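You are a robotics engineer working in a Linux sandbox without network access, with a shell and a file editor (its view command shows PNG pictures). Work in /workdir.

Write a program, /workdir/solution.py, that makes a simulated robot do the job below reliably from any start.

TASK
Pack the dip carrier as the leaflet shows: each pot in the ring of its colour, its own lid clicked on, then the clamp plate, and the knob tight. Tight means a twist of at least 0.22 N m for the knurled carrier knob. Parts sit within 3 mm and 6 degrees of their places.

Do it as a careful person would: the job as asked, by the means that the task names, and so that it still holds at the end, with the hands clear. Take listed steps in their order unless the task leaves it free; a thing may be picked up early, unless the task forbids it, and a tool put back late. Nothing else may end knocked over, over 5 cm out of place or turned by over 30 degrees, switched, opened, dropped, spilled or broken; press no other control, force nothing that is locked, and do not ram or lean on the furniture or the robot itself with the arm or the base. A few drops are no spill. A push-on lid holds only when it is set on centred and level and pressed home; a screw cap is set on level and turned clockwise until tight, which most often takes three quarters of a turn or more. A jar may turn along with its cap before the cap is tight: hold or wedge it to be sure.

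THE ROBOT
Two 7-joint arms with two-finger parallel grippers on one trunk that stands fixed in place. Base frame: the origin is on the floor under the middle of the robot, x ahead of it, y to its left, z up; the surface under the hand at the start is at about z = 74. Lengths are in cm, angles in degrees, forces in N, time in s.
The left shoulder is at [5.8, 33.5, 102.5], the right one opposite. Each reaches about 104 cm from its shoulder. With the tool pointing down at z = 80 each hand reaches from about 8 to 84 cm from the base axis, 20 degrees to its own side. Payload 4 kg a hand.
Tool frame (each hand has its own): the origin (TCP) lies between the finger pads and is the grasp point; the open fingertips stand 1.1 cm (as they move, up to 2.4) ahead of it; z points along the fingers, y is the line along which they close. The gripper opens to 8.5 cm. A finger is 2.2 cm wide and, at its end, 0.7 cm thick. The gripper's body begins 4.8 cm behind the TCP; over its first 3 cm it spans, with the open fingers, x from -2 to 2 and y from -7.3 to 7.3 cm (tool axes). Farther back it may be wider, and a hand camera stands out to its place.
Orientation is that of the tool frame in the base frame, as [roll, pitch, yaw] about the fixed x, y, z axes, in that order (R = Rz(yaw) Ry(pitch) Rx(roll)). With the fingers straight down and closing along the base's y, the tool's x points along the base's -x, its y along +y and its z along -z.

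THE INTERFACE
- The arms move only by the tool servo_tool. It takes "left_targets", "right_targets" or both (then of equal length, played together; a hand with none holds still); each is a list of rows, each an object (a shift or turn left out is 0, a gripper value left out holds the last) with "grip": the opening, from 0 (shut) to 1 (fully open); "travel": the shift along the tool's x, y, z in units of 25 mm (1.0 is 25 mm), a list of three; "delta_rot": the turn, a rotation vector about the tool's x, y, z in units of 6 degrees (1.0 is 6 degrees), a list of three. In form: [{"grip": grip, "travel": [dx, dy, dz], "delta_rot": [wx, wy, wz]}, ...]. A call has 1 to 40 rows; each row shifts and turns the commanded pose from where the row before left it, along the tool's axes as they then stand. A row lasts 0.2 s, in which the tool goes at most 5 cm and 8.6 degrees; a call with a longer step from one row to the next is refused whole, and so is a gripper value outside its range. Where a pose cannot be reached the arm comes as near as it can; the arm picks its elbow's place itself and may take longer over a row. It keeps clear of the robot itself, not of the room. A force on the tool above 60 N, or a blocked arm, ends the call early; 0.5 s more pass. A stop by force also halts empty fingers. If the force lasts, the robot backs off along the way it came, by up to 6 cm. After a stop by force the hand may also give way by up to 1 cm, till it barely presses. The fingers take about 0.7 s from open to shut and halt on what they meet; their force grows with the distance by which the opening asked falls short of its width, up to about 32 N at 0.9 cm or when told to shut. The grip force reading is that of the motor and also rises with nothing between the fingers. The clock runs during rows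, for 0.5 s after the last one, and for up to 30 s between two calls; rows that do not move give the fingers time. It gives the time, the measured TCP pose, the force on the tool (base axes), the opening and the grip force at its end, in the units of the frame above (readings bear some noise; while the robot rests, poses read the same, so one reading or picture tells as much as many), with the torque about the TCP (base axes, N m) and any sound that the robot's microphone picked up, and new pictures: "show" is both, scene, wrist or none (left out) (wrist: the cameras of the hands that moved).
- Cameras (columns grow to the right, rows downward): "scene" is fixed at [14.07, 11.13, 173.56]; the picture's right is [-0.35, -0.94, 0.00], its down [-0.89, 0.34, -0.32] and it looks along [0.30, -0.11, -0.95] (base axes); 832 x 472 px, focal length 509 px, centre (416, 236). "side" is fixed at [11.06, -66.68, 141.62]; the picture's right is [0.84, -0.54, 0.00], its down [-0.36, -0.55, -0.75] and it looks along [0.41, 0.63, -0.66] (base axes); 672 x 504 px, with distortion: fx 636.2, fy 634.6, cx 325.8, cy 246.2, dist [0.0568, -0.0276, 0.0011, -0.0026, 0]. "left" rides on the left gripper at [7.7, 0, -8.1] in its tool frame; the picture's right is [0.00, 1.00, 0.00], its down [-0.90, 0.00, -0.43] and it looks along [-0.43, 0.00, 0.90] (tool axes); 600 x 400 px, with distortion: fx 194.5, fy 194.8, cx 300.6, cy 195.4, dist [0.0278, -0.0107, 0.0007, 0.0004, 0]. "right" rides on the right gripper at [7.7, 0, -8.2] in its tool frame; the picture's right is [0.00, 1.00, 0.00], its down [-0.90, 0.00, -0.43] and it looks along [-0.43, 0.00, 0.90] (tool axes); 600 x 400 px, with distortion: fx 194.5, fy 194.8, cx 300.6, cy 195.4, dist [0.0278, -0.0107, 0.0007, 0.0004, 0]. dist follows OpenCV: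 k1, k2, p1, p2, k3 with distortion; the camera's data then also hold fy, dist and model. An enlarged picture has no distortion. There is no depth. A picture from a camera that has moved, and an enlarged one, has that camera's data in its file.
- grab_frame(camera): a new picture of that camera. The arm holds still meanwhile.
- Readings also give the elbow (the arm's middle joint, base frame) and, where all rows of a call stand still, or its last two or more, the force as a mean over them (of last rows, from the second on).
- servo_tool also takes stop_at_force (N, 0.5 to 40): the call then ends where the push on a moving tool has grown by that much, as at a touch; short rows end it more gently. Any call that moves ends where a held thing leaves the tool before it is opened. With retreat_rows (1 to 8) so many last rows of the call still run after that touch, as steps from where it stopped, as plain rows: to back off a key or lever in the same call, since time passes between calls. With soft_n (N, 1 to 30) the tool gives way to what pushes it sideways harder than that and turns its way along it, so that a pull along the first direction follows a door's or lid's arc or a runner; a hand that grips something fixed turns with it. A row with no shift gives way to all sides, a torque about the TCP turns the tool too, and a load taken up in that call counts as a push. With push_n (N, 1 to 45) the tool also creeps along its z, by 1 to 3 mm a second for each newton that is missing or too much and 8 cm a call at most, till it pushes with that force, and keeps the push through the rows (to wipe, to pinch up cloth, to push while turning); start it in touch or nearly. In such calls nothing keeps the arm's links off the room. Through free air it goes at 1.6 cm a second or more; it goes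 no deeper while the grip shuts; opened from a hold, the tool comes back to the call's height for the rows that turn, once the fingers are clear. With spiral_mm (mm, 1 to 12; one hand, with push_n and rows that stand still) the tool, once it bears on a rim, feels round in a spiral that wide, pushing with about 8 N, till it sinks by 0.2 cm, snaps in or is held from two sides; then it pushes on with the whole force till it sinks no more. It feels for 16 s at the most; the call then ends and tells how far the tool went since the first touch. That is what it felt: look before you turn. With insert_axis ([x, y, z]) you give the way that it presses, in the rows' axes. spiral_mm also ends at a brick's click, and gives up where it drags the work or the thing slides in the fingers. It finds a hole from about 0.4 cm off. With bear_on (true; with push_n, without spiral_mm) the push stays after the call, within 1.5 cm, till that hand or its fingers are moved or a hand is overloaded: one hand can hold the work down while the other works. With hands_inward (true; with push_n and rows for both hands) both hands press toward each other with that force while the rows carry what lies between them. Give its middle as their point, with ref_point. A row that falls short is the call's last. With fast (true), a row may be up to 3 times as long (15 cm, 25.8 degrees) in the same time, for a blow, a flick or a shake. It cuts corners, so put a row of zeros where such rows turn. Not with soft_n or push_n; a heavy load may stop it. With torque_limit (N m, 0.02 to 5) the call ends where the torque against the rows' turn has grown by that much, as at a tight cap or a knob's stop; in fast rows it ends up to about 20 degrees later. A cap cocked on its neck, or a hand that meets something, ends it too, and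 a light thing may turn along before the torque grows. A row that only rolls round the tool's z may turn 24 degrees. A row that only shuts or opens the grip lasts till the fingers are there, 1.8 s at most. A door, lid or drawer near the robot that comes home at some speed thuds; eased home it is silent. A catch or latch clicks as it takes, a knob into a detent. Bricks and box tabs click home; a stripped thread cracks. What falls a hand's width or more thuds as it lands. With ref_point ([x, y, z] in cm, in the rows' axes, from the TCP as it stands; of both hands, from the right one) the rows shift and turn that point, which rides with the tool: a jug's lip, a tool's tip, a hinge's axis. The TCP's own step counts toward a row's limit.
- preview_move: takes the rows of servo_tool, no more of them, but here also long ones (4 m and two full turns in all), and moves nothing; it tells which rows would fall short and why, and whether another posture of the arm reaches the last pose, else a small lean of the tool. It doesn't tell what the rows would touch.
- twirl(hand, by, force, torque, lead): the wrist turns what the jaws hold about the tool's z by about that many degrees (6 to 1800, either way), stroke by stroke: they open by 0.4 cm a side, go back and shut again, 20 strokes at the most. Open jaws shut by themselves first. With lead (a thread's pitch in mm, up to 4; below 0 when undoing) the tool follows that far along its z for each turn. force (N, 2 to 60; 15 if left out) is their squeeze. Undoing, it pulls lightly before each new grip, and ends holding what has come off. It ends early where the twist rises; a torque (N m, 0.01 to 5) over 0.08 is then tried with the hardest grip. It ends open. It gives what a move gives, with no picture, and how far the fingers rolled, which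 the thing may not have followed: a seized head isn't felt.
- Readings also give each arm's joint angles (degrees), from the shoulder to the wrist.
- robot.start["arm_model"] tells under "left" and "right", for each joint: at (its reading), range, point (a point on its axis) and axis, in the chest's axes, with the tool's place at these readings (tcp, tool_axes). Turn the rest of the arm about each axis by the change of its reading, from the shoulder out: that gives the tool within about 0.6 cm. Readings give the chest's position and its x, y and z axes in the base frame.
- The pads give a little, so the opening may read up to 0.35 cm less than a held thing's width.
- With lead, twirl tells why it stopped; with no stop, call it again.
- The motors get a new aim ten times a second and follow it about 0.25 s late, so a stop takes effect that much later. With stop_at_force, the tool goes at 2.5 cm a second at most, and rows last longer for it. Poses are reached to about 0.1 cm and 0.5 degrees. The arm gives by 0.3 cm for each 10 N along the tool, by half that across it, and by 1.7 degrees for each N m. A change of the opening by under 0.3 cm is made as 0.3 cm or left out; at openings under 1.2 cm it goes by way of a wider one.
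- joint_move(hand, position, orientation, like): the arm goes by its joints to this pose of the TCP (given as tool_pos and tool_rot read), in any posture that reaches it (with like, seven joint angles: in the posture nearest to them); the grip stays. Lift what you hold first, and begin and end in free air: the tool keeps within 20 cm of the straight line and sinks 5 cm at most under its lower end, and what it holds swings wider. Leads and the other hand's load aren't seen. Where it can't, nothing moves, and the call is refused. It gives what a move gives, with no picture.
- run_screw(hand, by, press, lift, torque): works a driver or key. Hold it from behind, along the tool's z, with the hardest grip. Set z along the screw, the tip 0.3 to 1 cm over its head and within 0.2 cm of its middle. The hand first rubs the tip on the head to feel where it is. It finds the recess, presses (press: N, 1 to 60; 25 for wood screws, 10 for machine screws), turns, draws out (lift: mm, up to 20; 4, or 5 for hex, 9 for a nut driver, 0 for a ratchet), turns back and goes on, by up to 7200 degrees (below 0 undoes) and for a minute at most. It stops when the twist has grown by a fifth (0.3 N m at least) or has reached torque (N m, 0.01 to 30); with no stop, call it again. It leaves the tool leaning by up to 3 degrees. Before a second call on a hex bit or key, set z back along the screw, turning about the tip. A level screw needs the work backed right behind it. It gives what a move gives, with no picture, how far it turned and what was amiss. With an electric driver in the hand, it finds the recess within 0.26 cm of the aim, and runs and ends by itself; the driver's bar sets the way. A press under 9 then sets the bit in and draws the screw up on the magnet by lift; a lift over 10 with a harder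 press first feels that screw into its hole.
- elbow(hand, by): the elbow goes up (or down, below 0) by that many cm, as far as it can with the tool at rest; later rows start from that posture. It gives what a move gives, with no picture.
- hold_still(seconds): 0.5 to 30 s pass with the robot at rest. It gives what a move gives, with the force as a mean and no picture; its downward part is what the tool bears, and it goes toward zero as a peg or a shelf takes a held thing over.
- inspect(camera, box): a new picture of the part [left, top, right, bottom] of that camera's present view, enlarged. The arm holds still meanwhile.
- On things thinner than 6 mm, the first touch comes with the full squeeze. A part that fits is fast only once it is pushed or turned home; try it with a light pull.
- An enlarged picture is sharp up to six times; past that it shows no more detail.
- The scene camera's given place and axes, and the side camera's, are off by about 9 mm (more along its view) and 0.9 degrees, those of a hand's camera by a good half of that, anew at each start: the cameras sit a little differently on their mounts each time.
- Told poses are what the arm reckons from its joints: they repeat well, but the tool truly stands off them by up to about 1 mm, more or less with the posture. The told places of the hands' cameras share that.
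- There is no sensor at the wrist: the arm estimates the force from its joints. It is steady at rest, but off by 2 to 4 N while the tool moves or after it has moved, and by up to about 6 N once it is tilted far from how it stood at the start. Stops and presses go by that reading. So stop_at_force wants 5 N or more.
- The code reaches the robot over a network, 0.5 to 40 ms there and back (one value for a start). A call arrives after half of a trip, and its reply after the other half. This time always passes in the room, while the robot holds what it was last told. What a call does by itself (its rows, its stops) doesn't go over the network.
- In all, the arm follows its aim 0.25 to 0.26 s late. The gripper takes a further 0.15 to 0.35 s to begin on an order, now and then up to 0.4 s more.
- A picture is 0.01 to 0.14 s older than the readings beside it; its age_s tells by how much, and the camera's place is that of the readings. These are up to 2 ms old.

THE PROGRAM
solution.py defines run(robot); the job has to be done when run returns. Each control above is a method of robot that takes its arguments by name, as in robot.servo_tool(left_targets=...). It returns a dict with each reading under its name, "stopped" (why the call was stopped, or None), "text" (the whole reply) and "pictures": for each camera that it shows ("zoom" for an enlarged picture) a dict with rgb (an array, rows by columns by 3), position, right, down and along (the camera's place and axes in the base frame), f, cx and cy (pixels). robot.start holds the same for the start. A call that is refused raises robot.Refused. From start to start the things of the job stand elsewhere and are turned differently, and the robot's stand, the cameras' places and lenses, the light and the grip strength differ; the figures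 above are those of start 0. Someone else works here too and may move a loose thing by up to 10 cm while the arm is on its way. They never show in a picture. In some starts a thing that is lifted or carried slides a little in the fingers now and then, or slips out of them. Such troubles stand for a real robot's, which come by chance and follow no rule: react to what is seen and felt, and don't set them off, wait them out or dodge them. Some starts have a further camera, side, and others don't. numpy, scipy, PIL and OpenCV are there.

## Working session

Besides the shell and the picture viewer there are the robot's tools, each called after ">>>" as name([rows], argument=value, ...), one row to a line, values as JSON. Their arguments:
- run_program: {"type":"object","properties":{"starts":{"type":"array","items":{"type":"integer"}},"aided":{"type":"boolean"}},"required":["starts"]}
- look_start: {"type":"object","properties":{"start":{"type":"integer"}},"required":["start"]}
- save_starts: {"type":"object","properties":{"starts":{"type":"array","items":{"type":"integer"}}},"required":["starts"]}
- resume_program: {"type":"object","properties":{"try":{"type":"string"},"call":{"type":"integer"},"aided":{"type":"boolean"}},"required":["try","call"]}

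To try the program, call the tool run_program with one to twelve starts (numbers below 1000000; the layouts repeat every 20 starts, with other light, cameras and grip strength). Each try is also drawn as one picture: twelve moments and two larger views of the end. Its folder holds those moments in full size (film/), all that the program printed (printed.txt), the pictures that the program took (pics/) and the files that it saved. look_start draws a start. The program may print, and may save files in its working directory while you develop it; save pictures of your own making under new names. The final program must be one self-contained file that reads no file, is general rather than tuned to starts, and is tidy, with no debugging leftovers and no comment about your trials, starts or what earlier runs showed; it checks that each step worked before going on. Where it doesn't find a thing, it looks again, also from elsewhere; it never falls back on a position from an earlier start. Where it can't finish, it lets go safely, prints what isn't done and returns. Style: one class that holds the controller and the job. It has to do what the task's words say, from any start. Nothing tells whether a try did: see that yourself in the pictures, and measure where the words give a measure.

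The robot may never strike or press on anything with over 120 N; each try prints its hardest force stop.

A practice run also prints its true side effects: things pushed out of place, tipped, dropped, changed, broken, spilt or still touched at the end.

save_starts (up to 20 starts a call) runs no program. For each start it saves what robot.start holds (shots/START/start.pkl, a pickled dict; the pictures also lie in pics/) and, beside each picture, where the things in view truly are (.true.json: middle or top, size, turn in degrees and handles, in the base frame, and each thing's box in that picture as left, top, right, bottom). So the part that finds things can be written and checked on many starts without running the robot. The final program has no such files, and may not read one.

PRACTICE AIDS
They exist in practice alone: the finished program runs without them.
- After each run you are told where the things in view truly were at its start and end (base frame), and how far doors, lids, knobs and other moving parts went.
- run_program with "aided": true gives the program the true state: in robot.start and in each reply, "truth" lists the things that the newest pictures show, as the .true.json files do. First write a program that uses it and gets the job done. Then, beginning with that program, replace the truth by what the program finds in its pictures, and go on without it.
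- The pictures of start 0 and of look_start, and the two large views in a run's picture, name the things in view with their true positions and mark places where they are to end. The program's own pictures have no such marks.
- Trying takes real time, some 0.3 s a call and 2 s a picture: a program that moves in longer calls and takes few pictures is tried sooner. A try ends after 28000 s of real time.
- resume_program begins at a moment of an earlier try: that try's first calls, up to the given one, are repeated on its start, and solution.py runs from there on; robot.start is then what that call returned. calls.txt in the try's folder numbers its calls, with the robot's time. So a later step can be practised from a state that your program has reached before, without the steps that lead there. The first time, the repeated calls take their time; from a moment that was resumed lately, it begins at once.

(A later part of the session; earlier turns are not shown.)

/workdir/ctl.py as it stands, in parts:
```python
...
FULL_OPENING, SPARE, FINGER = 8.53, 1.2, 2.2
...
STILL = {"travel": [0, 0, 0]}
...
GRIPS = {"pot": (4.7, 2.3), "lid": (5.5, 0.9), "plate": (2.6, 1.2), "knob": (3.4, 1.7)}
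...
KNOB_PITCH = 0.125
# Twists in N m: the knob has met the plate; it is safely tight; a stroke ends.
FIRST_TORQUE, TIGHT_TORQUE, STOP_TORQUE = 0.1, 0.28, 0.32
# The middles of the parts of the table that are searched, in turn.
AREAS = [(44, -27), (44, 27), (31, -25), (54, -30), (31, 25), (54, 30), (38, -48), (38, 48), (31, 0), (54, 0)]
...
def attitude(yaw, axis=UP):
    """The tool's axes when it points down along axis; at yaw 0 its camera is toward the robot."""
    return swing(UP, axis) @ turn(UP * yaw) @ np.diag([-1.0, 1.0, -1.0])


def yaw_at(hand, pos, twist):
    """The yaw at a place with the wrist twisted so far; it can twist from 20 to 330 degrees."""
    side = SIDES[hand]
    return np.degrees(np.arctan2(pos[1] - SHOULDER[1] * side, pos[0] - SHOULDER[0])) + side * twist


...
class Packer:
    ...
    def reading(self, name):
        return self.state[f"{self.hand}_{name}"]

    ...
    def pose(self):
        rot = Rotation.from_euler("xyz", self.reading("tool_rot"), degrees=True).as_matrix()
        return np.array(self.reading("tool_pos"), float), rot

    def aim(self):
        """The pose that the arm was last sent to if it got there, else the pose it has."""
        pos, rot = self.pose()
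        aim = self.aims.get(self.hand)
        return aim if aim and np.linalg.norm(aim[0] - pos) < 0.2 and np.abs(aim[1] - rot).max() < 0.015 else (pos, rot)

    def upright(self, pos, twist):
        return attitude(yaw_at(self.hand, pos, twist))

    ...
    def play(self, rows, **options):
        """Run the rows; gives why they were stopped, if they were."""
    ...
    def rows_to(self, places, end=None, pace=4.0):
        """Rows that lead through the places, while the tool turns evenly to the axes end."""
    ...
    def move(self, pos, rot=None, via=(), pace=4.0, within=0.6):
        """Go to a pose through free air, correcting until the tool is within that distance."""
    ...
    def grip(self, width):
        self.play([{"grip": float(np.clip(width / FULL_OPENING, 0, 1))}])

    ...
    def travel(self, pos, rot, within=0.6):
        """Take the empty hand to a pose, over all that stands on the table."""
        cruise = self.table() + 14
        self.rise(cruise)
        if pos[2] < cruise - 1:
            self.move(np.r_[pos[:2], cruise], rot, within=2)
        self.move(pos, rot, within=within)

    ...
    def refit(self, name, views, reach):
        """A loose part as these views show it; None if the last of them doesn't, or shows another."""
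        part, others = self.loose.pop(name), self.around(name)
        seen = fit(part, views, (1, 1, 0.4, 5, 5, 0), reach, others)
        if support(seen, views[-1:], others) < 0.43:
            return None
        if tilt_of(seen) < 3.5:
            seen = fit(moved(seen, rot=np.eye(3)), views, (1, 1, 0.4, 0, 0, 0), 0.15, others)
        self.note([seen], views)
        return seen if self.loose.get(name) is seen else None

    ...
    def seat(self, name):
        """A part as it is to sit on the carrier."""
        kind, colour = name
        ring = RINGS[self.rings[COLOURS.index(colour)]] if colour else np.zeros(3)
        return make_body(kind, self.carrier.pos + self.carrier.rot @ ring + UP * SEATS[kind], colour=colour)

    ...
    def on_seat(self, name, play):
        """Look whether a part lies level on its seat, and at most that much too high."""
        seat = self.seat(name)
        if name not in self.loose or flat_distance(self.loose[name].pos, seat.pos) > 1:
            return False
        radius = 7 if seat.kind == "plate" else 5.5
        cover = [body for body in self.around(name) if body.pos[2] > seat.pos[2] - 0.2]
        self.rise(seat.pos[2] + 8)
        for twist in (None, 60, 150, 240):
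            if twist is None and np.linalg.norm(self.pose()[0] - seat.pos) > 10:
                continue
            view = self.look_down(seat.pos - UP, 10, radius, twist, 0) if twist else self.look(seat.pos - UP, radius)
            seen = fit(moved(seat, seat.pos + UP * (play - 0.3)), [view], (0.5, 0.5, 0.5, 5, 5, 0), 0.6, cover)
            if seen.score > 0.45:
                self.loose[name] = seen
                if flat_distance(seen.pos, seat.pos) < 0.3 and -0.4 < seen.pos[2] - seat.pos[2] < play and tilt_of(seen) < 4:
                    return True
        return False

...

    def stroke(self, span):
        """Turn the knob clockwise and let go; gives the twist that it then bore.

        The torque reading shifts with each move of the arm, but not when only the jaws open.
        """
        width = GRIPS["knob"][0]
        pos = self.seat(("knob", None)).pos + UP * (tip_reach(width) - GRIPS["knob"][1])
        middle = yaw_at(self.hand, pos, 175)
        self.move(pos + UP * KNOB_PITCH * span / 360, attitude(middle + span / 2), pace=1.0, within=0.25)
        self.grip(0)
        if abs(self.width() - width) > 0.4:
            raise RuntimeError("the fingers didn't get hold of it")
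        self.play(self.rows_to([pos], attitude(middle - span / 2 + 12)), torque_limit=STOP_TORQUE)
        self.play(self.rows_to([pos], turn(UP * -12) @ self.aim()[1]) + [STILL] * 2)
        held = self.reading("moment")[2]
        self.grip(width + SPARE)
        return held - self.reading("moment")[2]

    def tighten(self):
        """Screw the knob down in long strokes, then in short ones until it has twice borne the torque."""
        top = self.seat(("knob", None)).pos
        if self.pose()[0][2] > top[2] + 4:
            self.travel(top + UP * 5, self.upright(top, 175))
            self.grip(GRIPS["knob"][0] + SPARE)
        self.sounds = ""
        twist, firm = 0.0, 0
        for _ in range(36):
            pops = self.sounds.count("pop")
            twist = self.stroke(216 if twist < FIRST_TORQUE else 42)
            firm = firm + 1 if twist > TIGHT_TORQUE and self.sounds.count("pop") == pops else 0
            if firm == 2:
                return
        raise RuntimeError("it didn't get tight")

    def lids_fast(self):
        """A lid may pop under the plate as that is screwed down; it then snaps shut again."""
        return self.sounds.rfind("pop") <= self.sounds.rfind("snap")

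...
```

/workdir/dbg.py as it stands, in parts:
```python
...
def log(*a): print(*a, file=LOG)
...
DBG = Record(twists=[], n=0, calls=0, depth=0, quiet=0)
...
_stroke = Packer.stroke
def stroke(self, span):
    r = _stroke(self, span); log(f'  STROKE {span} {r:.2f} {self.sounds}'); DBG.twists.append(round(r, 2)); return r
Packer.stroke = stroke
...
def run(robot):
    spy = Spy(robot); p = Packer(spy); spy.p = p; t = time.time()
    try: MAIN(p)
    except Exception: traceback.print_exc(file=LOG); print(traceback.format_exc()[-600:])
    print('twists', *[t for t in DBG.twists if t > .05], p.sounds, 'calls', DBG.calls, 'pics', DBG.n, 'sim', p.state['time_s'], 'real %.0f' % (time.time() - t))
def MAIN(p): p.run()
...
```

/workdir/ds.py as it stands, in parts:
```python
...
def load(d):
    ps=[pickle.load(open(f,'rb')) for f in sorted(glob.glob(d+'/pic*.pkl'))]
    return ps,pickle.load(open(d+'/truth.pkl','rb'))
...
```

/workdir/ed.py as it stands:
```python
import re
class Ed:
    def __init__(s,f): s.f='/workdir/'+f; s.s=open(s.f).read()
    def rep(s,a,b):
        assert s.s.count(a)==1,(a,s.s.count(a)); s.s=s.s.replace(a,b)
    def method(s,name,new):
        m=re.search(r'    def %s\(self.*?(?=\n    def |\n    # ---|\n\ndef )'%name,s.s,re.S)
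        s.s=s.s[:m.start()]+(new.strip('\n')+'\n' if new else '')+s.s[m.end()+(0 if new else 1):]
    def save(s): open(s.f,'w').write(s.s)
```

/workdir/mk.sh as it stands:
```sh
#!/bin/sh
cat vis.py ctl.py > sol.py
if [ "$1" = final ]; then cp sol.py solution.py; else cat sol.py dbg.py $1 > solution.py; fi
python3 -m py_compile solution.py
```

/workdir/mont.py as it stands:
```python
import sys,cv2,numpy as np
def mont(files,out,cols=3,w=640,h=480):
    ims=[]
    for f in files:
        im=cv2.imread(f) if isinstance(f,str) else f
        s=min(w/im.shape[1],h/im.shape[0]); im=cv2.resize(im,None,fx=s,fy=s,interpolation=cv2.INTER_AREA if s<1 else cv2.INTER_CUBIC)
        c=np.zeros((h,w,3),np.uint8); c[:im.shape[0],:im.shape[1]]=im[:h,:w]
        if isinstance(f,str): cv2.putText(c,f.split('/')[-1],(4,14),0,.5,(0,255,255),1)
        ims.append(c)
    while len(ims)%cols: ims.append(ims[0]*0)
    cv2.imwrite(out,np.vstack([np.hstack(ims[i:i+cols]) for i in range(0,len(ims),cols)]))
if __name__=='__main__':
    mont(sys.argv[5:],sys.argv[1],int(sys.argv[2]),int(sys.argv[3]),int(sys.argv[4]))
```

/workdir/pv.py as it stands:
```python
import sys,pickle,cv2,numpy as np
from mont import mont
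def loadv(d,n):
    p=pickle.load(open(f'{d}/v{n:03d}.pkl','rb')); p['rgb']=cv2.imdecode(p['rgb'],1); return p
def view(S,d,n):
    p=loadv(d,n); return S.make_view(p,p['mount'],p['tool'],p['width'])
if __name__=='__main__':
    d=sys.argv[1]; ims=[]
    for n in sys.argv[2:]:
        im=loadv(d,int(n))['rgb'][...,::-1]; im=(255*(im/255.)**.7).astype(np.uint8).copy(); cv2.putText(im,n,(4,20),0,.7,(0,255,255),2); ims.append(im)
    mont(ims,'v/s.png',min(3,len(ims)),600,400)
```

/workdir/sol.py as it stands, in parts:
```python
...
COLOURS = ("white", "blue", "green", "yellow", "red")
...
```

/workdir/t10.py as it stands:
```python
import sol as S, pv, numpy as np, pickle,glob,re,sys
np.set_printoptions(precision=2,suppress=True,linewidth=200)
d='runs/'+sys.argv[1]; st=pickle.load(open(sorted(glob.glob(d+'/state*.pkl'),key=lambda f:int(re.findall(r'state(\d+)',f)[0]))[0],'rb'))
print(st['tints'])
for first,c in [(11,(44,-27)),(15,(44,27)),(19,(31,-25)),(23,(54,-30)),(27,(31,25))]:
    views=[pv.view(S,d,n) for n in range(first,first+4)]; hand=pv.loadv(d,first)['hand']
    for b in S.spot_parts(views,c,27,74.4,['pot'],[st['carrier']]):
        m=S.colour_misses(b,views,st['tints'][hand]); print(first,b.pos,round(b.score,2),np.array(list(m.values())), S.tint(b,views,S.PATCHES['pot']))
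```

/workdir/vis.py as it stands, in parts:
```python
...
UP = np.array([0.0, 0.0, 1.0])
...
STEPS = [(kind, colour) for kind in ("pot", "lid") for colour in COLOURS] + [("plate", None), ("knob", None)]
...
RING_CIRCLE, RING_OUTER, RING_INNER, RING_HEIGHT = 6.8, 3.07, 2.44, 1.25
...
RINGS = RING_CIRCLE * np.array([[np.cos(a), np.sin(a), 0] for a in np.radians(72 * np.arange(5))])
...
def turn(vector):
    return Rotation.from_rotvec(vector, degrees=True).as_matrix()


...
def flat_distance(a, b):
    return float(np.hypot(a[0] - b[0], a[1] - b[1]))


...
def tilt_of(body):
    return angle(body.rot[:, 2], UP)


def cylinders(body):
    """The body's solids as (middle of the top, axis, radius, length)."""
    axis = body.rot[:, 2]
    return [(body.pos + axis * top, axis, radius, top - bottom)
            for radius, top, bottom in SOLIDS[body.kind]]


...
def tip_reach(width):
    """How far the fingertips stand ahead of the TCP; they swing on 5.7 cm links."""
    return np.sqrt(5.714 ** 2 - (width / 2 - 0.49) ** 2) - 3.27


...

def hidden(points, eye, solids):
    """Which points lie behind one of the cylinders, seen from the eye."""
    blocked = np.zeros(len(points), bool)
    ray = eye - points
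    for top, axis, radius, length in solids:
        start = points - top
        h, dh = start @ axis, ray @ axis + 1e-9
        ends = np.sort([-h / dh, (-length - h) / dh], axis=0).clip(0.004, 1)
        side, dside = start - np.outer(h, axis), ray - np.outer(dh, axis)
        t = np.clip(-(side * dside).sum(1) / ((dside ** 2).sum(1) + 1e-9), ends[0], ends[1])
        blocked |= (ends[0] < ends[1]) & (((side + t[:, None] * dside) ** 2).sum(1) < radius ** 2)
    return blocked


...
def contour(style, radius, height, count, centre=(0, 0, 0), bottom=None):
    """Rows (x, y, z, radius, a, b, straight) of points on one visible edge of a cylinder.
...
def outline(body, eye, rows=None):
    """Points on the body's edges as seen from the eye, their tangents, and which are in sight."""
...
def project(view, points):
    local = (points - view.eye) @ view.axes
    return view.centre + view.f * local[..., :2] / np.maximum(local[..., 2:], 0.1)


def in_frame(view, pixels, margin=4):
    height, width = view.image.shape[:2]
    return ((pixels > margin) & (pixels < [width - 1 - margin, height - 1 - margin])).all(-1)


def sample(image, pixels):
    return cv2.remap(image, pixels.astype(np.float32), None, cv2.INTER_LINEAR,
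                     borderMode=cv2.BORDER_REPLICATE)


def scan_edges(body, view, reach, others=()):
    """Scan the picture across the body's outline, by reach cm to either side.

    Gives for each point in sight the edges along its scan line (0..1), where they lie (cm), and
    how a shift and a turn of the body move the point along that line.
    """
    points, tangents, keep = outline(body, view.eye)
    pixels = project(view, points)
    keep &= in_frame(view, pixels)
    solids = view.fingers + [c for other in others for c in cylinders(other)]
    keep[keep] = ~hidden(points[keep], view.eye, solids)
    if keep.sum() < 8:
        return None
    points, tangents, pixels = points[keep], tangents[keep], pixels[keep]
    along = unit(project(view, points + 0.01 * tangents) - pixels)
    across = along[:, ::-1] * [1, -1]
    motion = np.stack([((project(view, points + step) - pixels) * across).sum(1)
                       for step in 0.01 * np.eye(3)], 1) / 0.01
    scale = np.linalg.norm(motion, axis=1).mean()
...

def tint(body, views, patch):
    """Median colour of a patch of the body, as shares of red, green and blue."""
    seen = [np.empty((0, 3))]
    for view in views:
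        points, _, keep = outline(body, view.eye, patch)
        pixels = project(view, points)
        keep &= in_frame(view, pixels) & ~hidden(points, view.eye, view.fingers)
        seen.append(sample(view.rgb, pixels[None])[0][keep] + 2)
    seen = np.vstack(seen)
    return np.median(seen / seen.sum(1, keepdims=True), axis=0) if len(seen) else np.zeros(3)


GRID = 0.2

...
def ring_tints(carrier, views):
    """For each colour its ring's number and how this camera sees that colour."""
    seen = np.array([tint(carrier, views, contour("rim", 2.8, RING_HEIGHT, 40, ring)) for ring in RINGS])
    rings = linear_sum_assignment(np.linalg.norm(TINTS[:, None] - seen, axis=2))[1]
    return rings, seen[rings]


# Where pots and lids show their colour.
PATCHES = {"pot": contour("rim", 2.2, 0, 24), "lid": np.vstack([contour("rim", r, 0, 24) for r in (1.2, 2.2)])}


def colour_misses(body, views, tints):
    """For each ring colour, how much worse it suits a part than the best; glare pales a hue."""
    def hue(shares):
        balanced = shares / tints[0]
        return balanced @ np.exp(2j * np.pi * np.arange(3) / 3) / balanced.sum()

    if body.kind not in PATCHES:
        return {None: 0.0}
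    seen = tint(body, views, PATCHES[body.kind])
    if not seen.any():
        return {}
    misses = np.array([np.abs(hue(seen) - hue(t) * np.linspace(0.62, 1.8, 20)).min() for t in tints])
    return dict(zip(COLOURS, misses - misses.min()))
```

View /workdir/v/s.png

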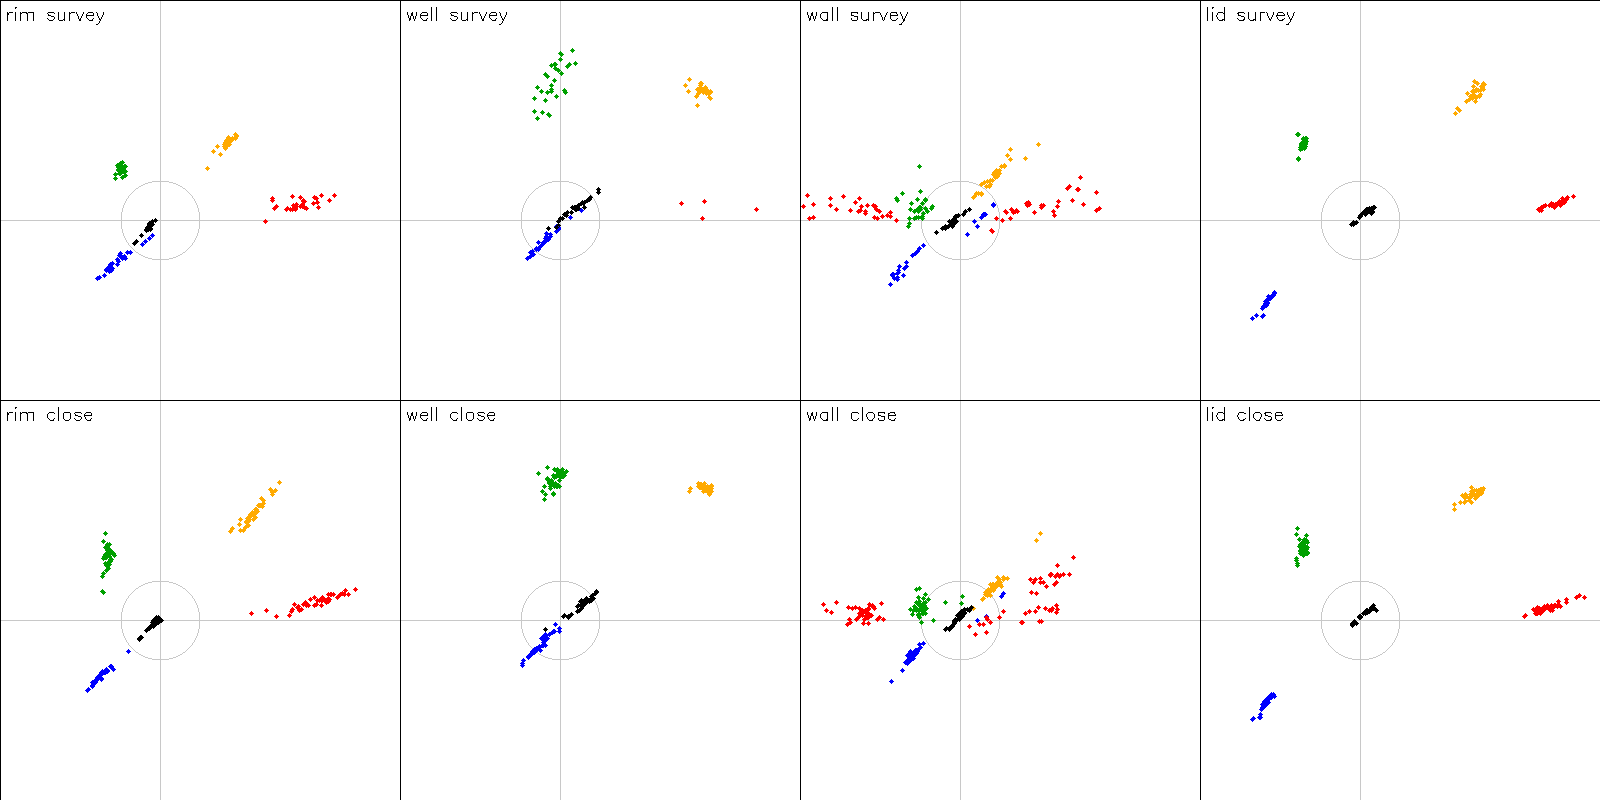

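```bash
cd /workdir && cat > c5.py <<'EOF'
import pickle,numpy as np,sol as S,collections
D=[r for r in pickle.load(open('col.pkl','rb')) if r['k']=='pot' and r['c'] in('white','blue')]; np.set_printoptions(precision=2,suppress=True,linewidth=200)
W=np.exp(2j*np.pi*np.arange(3)/3)
def hue(sh,t): b=sh/t[0]; return b@W/b.sum(-1)
def ev(name,f):
    out=[]
    for close in (0,1):
        v={'white':[],'blue':[]}; per=collections.defaultdict(lambda:{'white':[],'blue':[]})
        for r in D:
            if (len(r['ns'])!=4)!=close: continue
            t=r['tints']; b=hue(t[1],t)
            try: x=(f(r,t)/b).real
            except Exception: continue
            v[r['c']].append(x); per[r['run']][r['c']].append(x)
        w,b=np.sort(v['white']),np.sort(v['blue'])
        gap=min(min(p['blue'])-max(p['white']) for p in per.values() if p['blue'] and p['white'])
        out.append(f"W {np.median(w):.2f} {w[-3:]} B {b[:3]} {np.median(b):.2f} gap {gap:.2f}")
    print(f'{name:12}',' || '.join(out))
def pts(r,js): return np.vstack([p for j in js for p in r['per'][j]])+2
def top(js,q):
    def f(r,t):
        h=hue(pts(r,js),t); k=np.abs(h)>=np.quantile(np.abs(h),q); return np.median(h[k].real)+1j*np.median(h[k].imag)
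    return f
def quant(js,q):
    def f(r,t):
        b=hue(t[1],t); return np.quantile((hue(pts(r,js),t)/b).real,q)*b
    return f
def dark(js,q):
    def f(r,t):
        x=pts(r,js); k=x[:,0]<=np.quantile(x[:,0],q); h=hue(x[k],t); return np.median(h.real)+1j*np.median(h.imag)
    return f
for js in ([0],[0,2],[0,1,2]):
    for q in (.5,.75,.9): ev(f'q{js}{q}',quant(js,q))
    for q in (.5,.75): ev(f'top{js}{q}',top(js,q))
    ev(f'dark{js}',dark(js,.4))
EOF
python3 c5.py
```

```text
q[0]0.5      W 0.11 [0.17 0.24 0.26] B [0.13 0.15 0.2 ] 0.52 gap 0.04 || W 0.05 [0.2  0.21 0.21] B [0.36 0.53 0.55] 0.69 gap 0.31
q[0]0.75     W 0.15 [0.25 0.27 0.28] B [0.28 0.32 0.43] 0.58 gap 0.16 || W 0.09 [0.23 0.24 0.36] B [0.49 0.66 0.67] 0.77 gap 0.42
q[0]0.9      W 0.19 [0.31 0.41 0.41] B [0.43 0.54 0.56] 0.65 gap 0.15 || W 0.12 [0.25 0.26 0.43] B [0.52 0.71 0.72] 0.84 gap 0.43
top[0]0.5    W 0.15 [0.25 0.27 0.29] B [0.29 0.33 0.43] 0.59 gap 0.16 || W 0.09 [0.23 0.24 0.37] B [0.48 0.67 0.68] 0.78 gap 0.41
top[0]0.75   W 0.18 [0.31 0.39 0.39] B [0.42 0.52 0.53] 0.64 gap 0.16 || W 0.11 [0.25 0.26 0.41] B [0.54 0.71 0.71] 0.84 gap 0.44
dark[0]      W 0.11 [0.17 0.27 0.28] B [0.31 0.44 0.45] 0.60 gap 0.20 || W 0.03 [0.2  0.2  0.38] B [0.46 0.53 0.58] 0.76 gap 0.38
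q[0, 2]0.5   W 0.09 [0.16 0.21 0.22] B [-0.07 -0.05 -0.  ] 0.50 gap -0.15 || W 0.01 [0.12 0.17 0.17] B [-0.34 -0.09  0.33] 0.57 gap -0.40
q[0, 2]0.75  W 0.15 [0.2  0.25 0.27] B [0.27 0.29 0.33] 0.68 gap 0.12 || W 0.07 [0.21 0.21 0.22] B [0.49 0.54 0.55] 0.70 gap 0.40
q[0, 2]0.9   W 0.20 [0.26 0.29 0.3 ] B [0.49 0.5  0.53] 0.78 gap 0.23 || W 0.11 [0.25 0.25 0.39] B [0.63 0.65 0.67] 0.79 gap 0.40
top[0, 2]0.5 W 0.15 [0.2  0.25 0.27] B [-0.37 -0.36  0.34] 0.68 gap -0.54 || W 0.04 [0.22 0.22 0.22] B [0.52 0.54 0.55] 0.70 gap 0.40
top[0, 2]0.75 W 0.19 [0.23 0.28 0.29] B [0.05 0.46 0.48] 0.77 gap -0.18 || W 0.10 [0.24 0.24 0.24] B [0.61 0.63 0.65] 0.78 gap 0.45
dark[0, 2]   W 0.10 [0.17 0.18 0.21] B [-0.    0.06  0.06] 0.70 gap -0.16 || W -0.01 [0.1  0.1  0.11] B [-0.43 -0.02  0.41] 0.64 gap -0.54
q[0, 1, 2]0.5 W 0.06 [0.14 0.15 0.18] B [-0.12 -0.06  0.04] 0.40 gap -0.19 || W -0.03 [0.1  0.1  0.11] B [0.18 0.19 0.34] 0.49 gap 0.15
q[0, 1, 2]0.75 W 0.13 [0.18 0.23 0.25] B [0.23 0.23 0.32] 0.64 gap 0.08 || W 0.04 [0.21 0.21 0.35] B [0.47 0.5  0.52] 0.65 gap 0.27
q[0, 1, 2]0.9 W 0.19 [0.24 0.27 0.28] B [0.45 0.47 0.5 ] 0.75 gap 0.21 || W 0.10 [0.23 0.24 0.39] B [0.59 0.62 0.63] 0.77 gap 0.34
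top[0, 1, 2]0.5 W 0.13 [0.18 0.23 0.26] B [-0.34 -0.31  0.32] 0.65 gap -0.48 || W -0.14 [0.2  0.21 0.36] B [0.48 0.52 0.53] 0.65 gap 0.28
top[0, 1, 2]0.75 W -0.17 [0.22 0.26 0.28] B [-0.44  0.41  0.44] 0.75 gap -0.27 || W -0.25 [0.23 0.23 0.24] B [0.59 0.59 0.61] 0.75 gap 0.43
dark[0, 1, 2] W 0.01 [0.1  0.1  0.12] B [-0.1  -0.01  0.07] 0.63 gap -0.21 || W -0.18 [-0.02 -0.02  0.07] B [0.11 0.16 0.18] 0.56 gap 0.19
```

```bash
cd /workdir && cat > c6.py <<'EOF'
import pickle,numpy as np,sol as S,collections
D=pickle.load(open('col.pkl','rb')); np.set_printoptions(precision=2,suppress=True,linewidth=200)
W=np.exp(2j*np.pi*np.arange(3)/3)
def hue(sh,t): b=sh/t[0]; return b@W/b.sum(-1)
for js,q,k,w in (([0,2],.9,1,.4),([0,2],.85,1,.37),([0],.85,1,.38),([0,2],.9,.7,.42)):
  res=collections.defaultdict(list); print(js,q,k,w)
  for r in D:
    t=r['tints']; x=np.vstack([p for j in (js if r['k']=='pot' else [0]) for p in r['per'][j]])+2
    if len(x)<4: continue
    z=hue(x,t)[:,None]/hue(t[1:],t)
    s=np.r_[w,np.quantile(z.real-k*np.abs(z.imag),q,axis=0)]; i=S.COLOURS.index(r['c'])
    o=s.copy(); o[i]=-9
    res[r['k'],r['c'],len(r['ns'])==4].append((s[i]-o.max(),S.COLOURS[o.argmax()],r['run']))
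  for kk in sorted(res):
    a=sorted(res[kk])
    if a[0][0]<.25: print('  ',kk,len(a),'margin %.2f %s %s'%a[0][:3],'next %.2f'%a[1][0],'med %.2f'%a[len(a)//2][0])
EOF
python3 c6.py
```

```text
[0, 2] 0.9 1 0.4
   ('lid', 'white', False) 48 margin 0.25 yellow 017_start8 next 0.26 med 0.32
   ('lid', 'white', True) 42 margin 0.19 yellow 016_start8 next 0.27 med 0.30
   ('pot', 'blue', False) 46 margin 0.19 white 017_start15 next 0.23 med 0.38
   ('pot', 'blue', True) 31 margin 0.05 white 017_start8 next 0.06 med 0.35
   ('pot', 'green', True) 32 margin 0.16 white 017_start16 next 0.22 med 0.30
   ('pot', 'red', False) 47 margin 0.22 white 017_start12 next 0.30 med 0.55
   ('pot', 'white', False) 45 margin -0.32 red 015_start1 next 0.16 med 0.29
   ('pot', 'white', True) 31 margin 0.11 blue 017_start9 next 0.13 med 0.23
   ('pot', 'yellow', True) 34 margin 0.23 white 017_start9 next 0.24 med 0.33
[0, 2] 0.85 1 0.37
   ('lid', 'white', False) 48 margin 0.22 yellow 017_start8 next 0.23 med 0.29
   ('lid', 'white', True) 42 margin 0.17 yellow 016_start8 next 0.24 med 0.27
   ('pot', 'blue', False) 46 margin 0.17 white 017_start15 next 0.22 med 0.37
   ('pot', 'blue', True) 31 margin 0.00 white 016_start8 next 0.03 med 0.34
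   ('pot', 'green', False) 46 margin 0.24 white 016_start9 next 0.24 med 0.45
   ('pot', 'green', True) 32 margin 0.17 white 017_start16 next 0.21 med 0.30
   ('pot', 'red', False) 47 margin 0.18 white 017_start12 next 0.28 med 0.55
   ('pot', 'white', False) 45 margin -0.23 red 015_start1 next 0.15 med 0.27
   ('pot', 'white', True) 31 margin 0.09 blue 017_start9 next 0.12 med 0.23
   ('pot', 'yellow', True) 34 margin 0.22 white 017_start9 next 0.24 med 0.31
[0] 0.85 1 0.38
   ('lid', 'white', False) 48 margin 0.23 yellow 017_start8 next 0.24 med 0.30
   ('lid', 'white', True) 42 margin 0.18 yellow 016_start8 next 0.25 med 0.28
   ('pot', 'blue', False) 46 margin 0.09 white 017_start15 next 0.29 med 0.41
   ('pot', 'blue', True) 31 margin 0.02 white 017_start13 next 0.10 med 0.24
   ('pot', 'green', True) 32 margin 0.18 white 016_start3 next 0.20 med 0.36
   ('pot', 'white', False) 45 margin 0.03 blue 015_start1 next 0.14 med 0.28
   ('pot', 'white', True) 31 margin 0.07 blue 016_start8 next 0.08 med 0.23
[0, 2] 0.9 0.7 0.42
   ('lid', 'white', True) 42 margin 0.20 yellow 016_start8 next 0.28 med 0.32
   ('pot', 'blue', False) 46 margin 0.18 white 017_start15 next 0.22 med 0.36
   ('pot', 'blue', True) 31 margin 0.04 white 017_start8 next 0.05 med 0.34
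   ('pot', 'green', True) 32 margin 0.16 white 017_start16 next 0.22 med 0.30
   ('pot', 'red', False) 47 margin 0.20 yellow 016_start3 next 0.20 med 0.52
   ('pot', 'white', False) 45 margin -0.30 red 015_start1 next 0.18 med 0.30
   ('pot', 'white', True) 31 margin 0.13 blue 017_start9 next 0.14 med 0.24
   ('pot', 'yellow', True) 34 margin 0.22 white 017_start9 next 0.23 med 0.32
```

```bash
cd /workdir && python3 - <<'EOF'
import pickle
for r in pickle.load(open('col.pkl','rb')):
    if r['run']=='015_start1' and r['c']=='white' and r['k']=='pot': print(r['ns'],[[len(p) for p in per] for per in r['per']])
EOF
grep -n "white pot" runs/015_start1/log.txt | head; python3 pv.py runs/015_start1 19 20 21
```

```text
(15, 16, 17, 18) [[24, 24, 24, 10], [20, 20, 20, 0], [36, 36, 36, 34]]
(19,) [[24], [20], [36]]
(19, 20) [[24, 24], [20, 20], [36, 36]]
81:      fit white pot [43.3  28.25 78.61] t0.7 s0.90 d [ 0.    0.06 -0.24] pics [19]
82:      fit white pot [43.29 28.23 78.63] t0.0 s0.88 d [-0.01 -0.02  0.02] pics [19]
87:      fit white pot [43.31 28.26 78.59] t0.7 s0.52 d [ 0.02  0.03 -0.04] pics [19, 20]
107:      fit white pot [43.14 25.23 78.59] t0.8 s0.89 d [-0.03  0.12 -0.28] pics [24]
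108:      fit white pot [43.14 25.21 78.61] t0.0 s0.86 d [-0.01 -0.02  0.02] pics [24]
113:      fit white pot [43.14 25.22 78.61] t0.9 s0.87 d [0.   0.   0.01] pics [24, 25]
114:      fit white pot [43.13 25.19 78.62] t0.0 s0.86 d [-0.01 -0.02  0.  ] pics [24, 25]
123:      fit white pot [50.47  7.63 85.37] t0.6 s0.86 d [-0.09  0.02  0.16] pics [26]
131:      fit white pot [50.63  7.52 79.54] t0.7 s0.91 d [ 0.09 -0.03 -0.02] pics [27]
```

View /workdir/v/s.png

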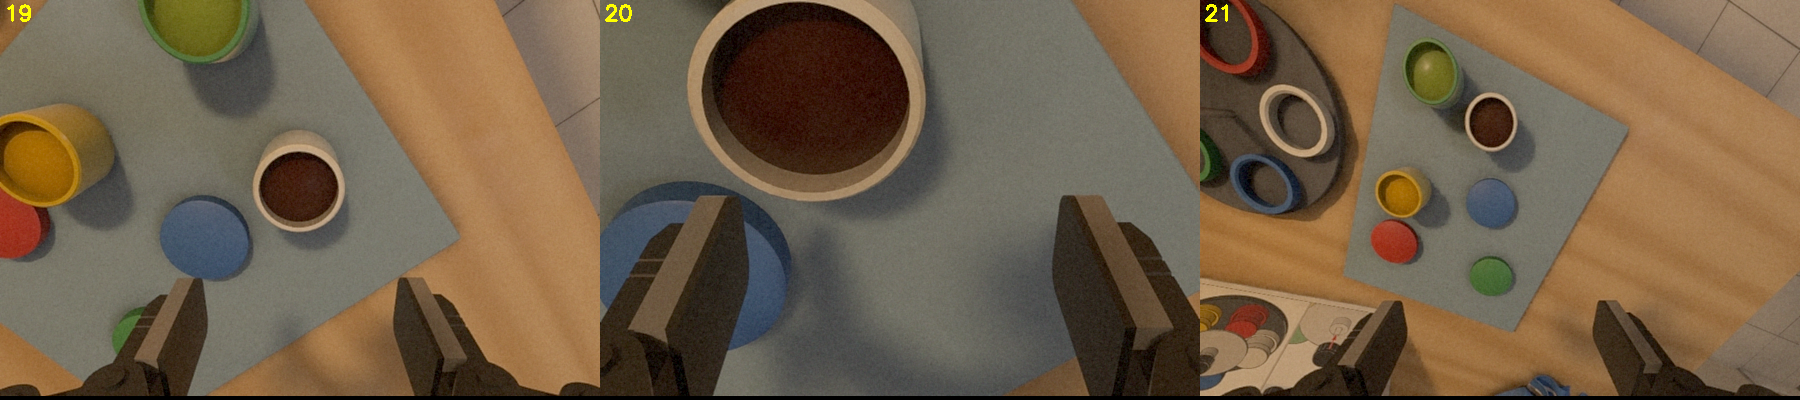

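```bash
cd /workdir && cat > p3.py <<'EOF'
from ed import Ed
v=Ed('vis.py')
i=v.s.index('def tint('); j=v.s.index('GRID = 0.2')
v.s=v.s[:i]+'''def shades(body, views, patch, others=()):
    """The colours seen at the points of a patch of the body, as shares of red, green and blue."""
    seen = [np.empty((0, 3))]
    for view in views:
        points, _, keep = outline(body, view.eye, patch)
        pixels = project(view, points)
        keep &= in_frame(view, pixels) & ~hidden(points, view, others)
        seen.append(sample(view.rgb, pixels[None])[0][keep] + 2)
    seen = np.vstack(seen)
    return seen / seen.sum(1, keepdims=True)


'''+v.s[j:]
v.rep('''def hidden(points, eye, solids):
    """Which points lie behind one of the cylinders, seen from the eye."""
    blocked = np.zeros(len(points), bool)
    ray = eye - points
    for top, axis, radius, length in solids:''','''def hidden(points, view, bodies):
    """Which points lie behind the fingers or one of the bodies."""
    blocked = np.zeros(len(points), bool)
    ray = view.eye - points
    for top, axis, radius, length in view.fingers + [c for body in bodies for c in cylinders(body)]:''')
v.rep('''    solids = view.fingers + [c for other in others for c in cylinders(other)]
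    keep[keep] = ~hidden(points[keep], view.eye, solids)''','''    keep[keep] = ~hidden(points[keep], view, others)''')
v.rep('''    seen = np.array([tint(carrier, views, contour("rim", 2.8, RING_HEIGHT, 40, ring)) for ring in RINGS])''',
'''    seen = np.array([np.median(shades(carrier, views, contour("rim", 2.8, RING_HEIGHT, 40, ring)), axis=0)
                     for ring in RINGS])''')
i=v.s.index('# Where pots and lids show')
v.s=v.s[:i]+'''# Where pots and lids show their colour.
PATCHES = {"pot": np.vstack([contour("rim", 2.2, 0, 24)] + [contour("foot", 2.35, z, 12) for z in (-0.8, -1.6, -2.4)]),
           "lid": np.vstack([contour("rim", radius, 0, 24) for radius in (1.2, 2.2)])}


def colour_misses(body, views, tints, others):
    """For each ring colour, how much worse it suits a part than the best one.

    Glare and reflections pale a colour, so its strongest samples count; white shows no other.
    """
    def hues(shares):
        balanced = shares / tints[0]
        return balanced @ np.exp(2j * np.pi * np.arange(3) / 3) / balanced.sum(1)

    if body.kind not in PATCHES:
        return {None: 0.0}
    ratios = hues(shades(body, views, PATCHES[body.kind], others))[:, None] / hues(tints[1:])
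    if len(ratios) < 8:
        return {}
    strengths = np.r_[0.4, np.quantile(ratios.real - np.abs(ratios.imag), 0.9, axis=0)]
    return dict(zip(COLOURS, strengths.max() - strengths))
'''
v.save()

c=Ed('ctl.py')
c.method('note','''
    def note(self, bodies, views, weight=2):
        """Add newly seen parts to those known, and share out the names among them by kind and colour."""
        known = [part for part in self.loose.values() if all(flat_distance(part.pos, b.pos) > 2 for b in bodies)]
        parts, names = known + bodies, [name for name in STEPS if name not in self.packed]
        for body in bodies:
            misses = colour_misses(body, views, self.tints[self.hand], [part for part in parts if part is not body])
            body.misses = {colour: weight * miss for colour, miss in misses.items()}
        trusts = [np.clip(part.score, 0.3, 0.55) for part in known] + [body.score for body in bodies]
        gains = np.array([[max(trust - part.misses.get(colour, 1), 0) * (part.kind == kind)
                           for part, trust in zip(parts, trusts)] for kind, colour in names])
        self.loose = {names[i]: parts[j] for i, j in zip(*linear_sum_assignment(-gains)) if gains[i, j] > 0}
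        for name, part in self.loose.items():
            part.colour = name[1]
''')
c.rep('self.note([seen], views)','self.note([seen], views, weight=6)')
c.rep('''# Twists in N m: the knob has met the plate; it is safely tight; a stroke ends.
FIRST_TORQUE, TIGHT_TORQUE, STOP_TORQUE = 0.1, 0.28, 0.32
''','''# Twists in N m: that at which a stroke ends, and that which the tight knob bears at rest.
STOP_TORQUE, TIGHT_TORQUE = 0.32, 0.25
''')
c.method('stroke','''
    def stroke(self, span):
        """Turn the knob clockwise and let go; gives whether the torque stopped it, and the twist it then bore.

        The torque reading shifts as the arm moves, so the twist is its drop as the jaws open.
        """
        width = GRIPS["knob"][0]
        pos = self.seat(("knob", None)).pos + UP * (tip_reach(width) - GRIPS["knob"][1])
        middle = yaw_at(self.hand, pos, 175)
        self.move(pos + UP * KNOB_PITCH * span / 360, attitude(middle + span / 2), pace=1.0, within=0.25)
        self.grip(0)
        if abs(self.width() - width) > 0.4:
            raise RuntimeError("the fingers didn't get hold of it")
        stopped = self.play(self.rows_to([pos], attitude(middle - span / 2 + 12)), torque_limit=STOP_TORQUE)
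        self.play(self.rows_to([pos], turn(UP * -12) @ self.aim()[1]) + [STILL] * 2)
        held = self.reading("moment")[2]
        self.grip(width + SPARE)
        return bool(stopped), held - self.reading("moment")[2]
''')
c.method('tighten','''
    def tighten(self):
        """Screw the knob down until four strokes in a row find it tight; a lid that pops may slacken it."""
        top = self.seat(("knob", None)).pos
        if self.pose()[0][2] > top[2] + 4:
            self.travel(top + UP * 5, self.upright(top, 175))
            self.grip(GRIPS["knob"][0] + SPARE)
        self.sounds = ""
        twists, quiet = [], 0
        for _ in range(45):
            pops = self.sounds.count("pop")
            stopped, twist = self.stroke(42 if twists else 216)
            twists = twists + [twist] if stopped else []
            quiet = quiet + 1 if self.sounds.count("pop") == pops else 0
            if len(twists) >= (4 if quiet >= 3 else 10) and np.mean(twists[-4:]) > TIGHT_TORQUE:
                return
        raise RuntimeError("it didn't get tight")
''')
c.rep('''return self.sounds.rfind("pop") <= self.sounds.rfind("snap")''','''return self.sounds.count("pop") <= self.sounds.count("snap")''')
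c.rep('''                if flat_distance(seen.pos, seat.pos) < 0.3 and -0.4 < seen.pos[2] - seat.pos[2] < play and tilt_of(seen) < 4:
                    return True''','''                centred = flat_distance(seen.pos, seat.pos) < (0.9 if seat.kind == "knob" else 0.3)
                if centred and -0.4 < seen.pos[2] - seat.pos[2] < play and tilt_of(seen) < 4:
                    return True''')
c.save()
d=Ed('dbg.py')
d.rep("r = _stroke(self, span); log(f'  STROKE {span} {r:.2f} {self.sounds}'); DBG.twists.append(round(r, 2)); return r","r = _stroke(self, span); log(f'  STROKE {span} {r[1]:.2f} {r[0]} {self.sounds}'); DBG.twists.append(('S' if r[0] else '') + '%d' % (100 * r[1])); return r")
d.rep("*[t for t in DBG.twists if t > .05], p.sounds,","*DBG.twists[9:40], 'pops', p.sounds.count('pop'), p.sounds.count('snap'),")
d.save()
EOF
python3 p3.py && ./mk.sh && sed -i "s/m=S.colour_misses(b,views,st\['tints'\]\[hand\]); print(first,b.pos,round(b.score,2),np.array(list(m.values())), S.tint(b,views,S.PATCHES\['pot'\]))/m=S.colour_misses(b,views,st['tints'][hand],[]); print(first,b.pos,round(b.score,2),np.array(list(m.values())))/" t10.py && python3 t10.py 017_start13 | tail -11
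```

```text
11 [ 28.35 -17.1   78.72] 0.78 [0.46 1.39 1.55 0.58 0.  ]
11 [ 53.63 -38.12  78.46] 0.67 [0.5  0.   1.13 0.87 0.8 ]
15 [40.38 21.53 78.82] 0.66 [0.27 0.97 0.79 0.   0.63]
15 [31.67 18.97 78.85] 0.6 [0.25 0.68 0.   0.87 0.93]
15 [30.89 30.78 78.83] 0.59 [0.   0.31 0.39 0.31 0.4 ]
19 [ 53.62 -38.03  78.51] 0.63 [0.5  0.   1.16 0.84 0.78]
19 [ 28.39 -17.06  78.78] 0.59 [0.51 1.58 1.79 0.51 0.  ]
23 [ 53.59 -38.14  78.5 ] 0.66 [0.5  0.   1.15 0.88 0.81]
27 [40.41 21.5  78.75] 0.68 [0.31 0.98 0.85 0.   0.65]
27 [30.99 30.77 78.88] 0.63 [0.   0.3  0.4  0.28 0.37]
27 [31.64 18.94 78.8 ] 0.62 [0.31 0.76 0.   0.96 0.96]
```

```bash
cd /workdir && grep -c "left the tool" runs/01[4-7]*/log.txt | grep -v ':0'; for r in 015_start1 015_start2 015_start3 015_start4 015_start5 015_start6 016_start12 016_start14 016_start17 016_start3 016_start6 016_start8 016_start9; do echo "$r: $(grep -v '^twists' runs/$r/printed.txt | tr '\n' '|' | cut -c1-260)"; done
```

```text
runs/016_start14/log.txt:1
runs/016_start17/log.txt:1
runs/016_start3/log.txt:4
runs/016_start6/log.txt:2
015_start1: 8 0.05 [ 0.17 -0.05  0.19  0.    0.11  0.07  0.12  0.12  0.15  0.22  0.16 -0.13  0.24  0.1   0.28  0.12 -0.03  0.19  0.11] rel -0.01  2052|9 -0.02 [-0.03  0.06  0.2   0.06  0.21  0.25  0.17  0.22  0.05  0.18  0.17  0.25  0.2   0.21  0.26  0.57  0.46  0.32  0.4
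015_start2: early stop 4 stopped in row 4 (right hand): the torque grew by the amount asked; the commande|early stop 5 stopped in row 3 (right hand): the torque grew by the amount asked; the commande|8 0.15 [ 0.02  0.01  0.08 -0.15  0.01  0.11 -0.07 -0.07 -0.01  0.09  0. 
015_start3: stopped: the arm can't reach its place|not done: white pot, blue pot, green pot, yellow pot, red pot, white lid, blue lid, green lid, yellow lid, red lid, plate, knob|calls 44 pics 14 sim 69.5 real 69|
015_start4: 8 0.10 [-0.11 -0.07  0.04  0.04  0.03  0.2  -0.14  0.06 -0.02  0.1  -0.01 -0.04  0.03 -0.05  0.21  0.01  0.03  0.11  0.  ] rel -0.02  2052|9 0.01 [ 0.06  0.11 -0.12  0.08  0.01 -0.04  0.02  0.02  0.04  0.06  0.07  0.15  0.06  0.23  0.28  0.14  0.11  0.06  0.15
015_start5: 8 0.07 [0.12 0.08 0.11 0.21 0.15 0.   0.15 0.11 0.19 0.22 0.16 0.05 0.12 0.04 0.17 0.18 0.17 0.07 0.17] rel 0.13  2052|9 -0.01 [0.11 0.12 0.08 0.11 0.15 0.1  0.12 0.12 0.13 0.25 0.23 0.23 0.32 0.34 0.38 0.42 0.34 0.23 0.66] rel 0.21  2280|10 -0.06 [0.3  0.52 0
015_start6: red pot: it wasn't seen well enough to take it|red pot: it wasn't seen well enough to take it|red pot: it wasn't seen well enough to take it|red pot: it wasn't seen well enough to take it|not done: red pot, white lid, blue lid, green lid, yellow lid, red lid, 
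016_start12: plate: it doesn't sit in its place|plate: the carrier wasn't found|plate: the carrier wasn't found|plate: the carrier wasn't found|plate: the carrier wasn't found|plate: the carrier wasn't found|not done: plate, knob|
016_start14: blue lid: it slipped out of the fingers|plate: it doesn't sit in its place|plate: the carrier wasn't found|plate: the carrier wasn't found|plate: the carrier wasn't found|plate: the carrier wasn't found|plate: the carrier wasn't found|not done: plate, knob|
016_start17: yellow pot: it slipped out of the fingers|the carrier is packed|
016_start3: green pot: it slipped out of the fingers|white lid: it slipped out of the fingers|white lid: it slipped out of the fingers|white lid: it slipped out of the fingers|white lid: the fingers didn't get hold of it|plate: it doesn't sit in its place|plate: the carri
016_start6: blue pot: it slipped out of the fingers|white lid: it slipped out of the fingers|knob: it didn't get tight|the carrier is packed|
016_start8: blue pot: it wasn't found|blue pot: it wasn't found|blue pot: it wasn't found|blue pot: it wasn't found|blue pot: it wasn't found|blue pot: it wasn't found|not done: blue pot, green pot, yellow pot, red pot, white lid, blue lid, green lid, yellow lid, red lid,
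016_start9: plate: it doesn't sit in its place|plate: the carrier wasn't found|plate: the carrier wasn't found|plate: the carrier wasn't found|plate: the carrier wasn't found|plate: the carrier wasn't found|not done: plate, knob|
```

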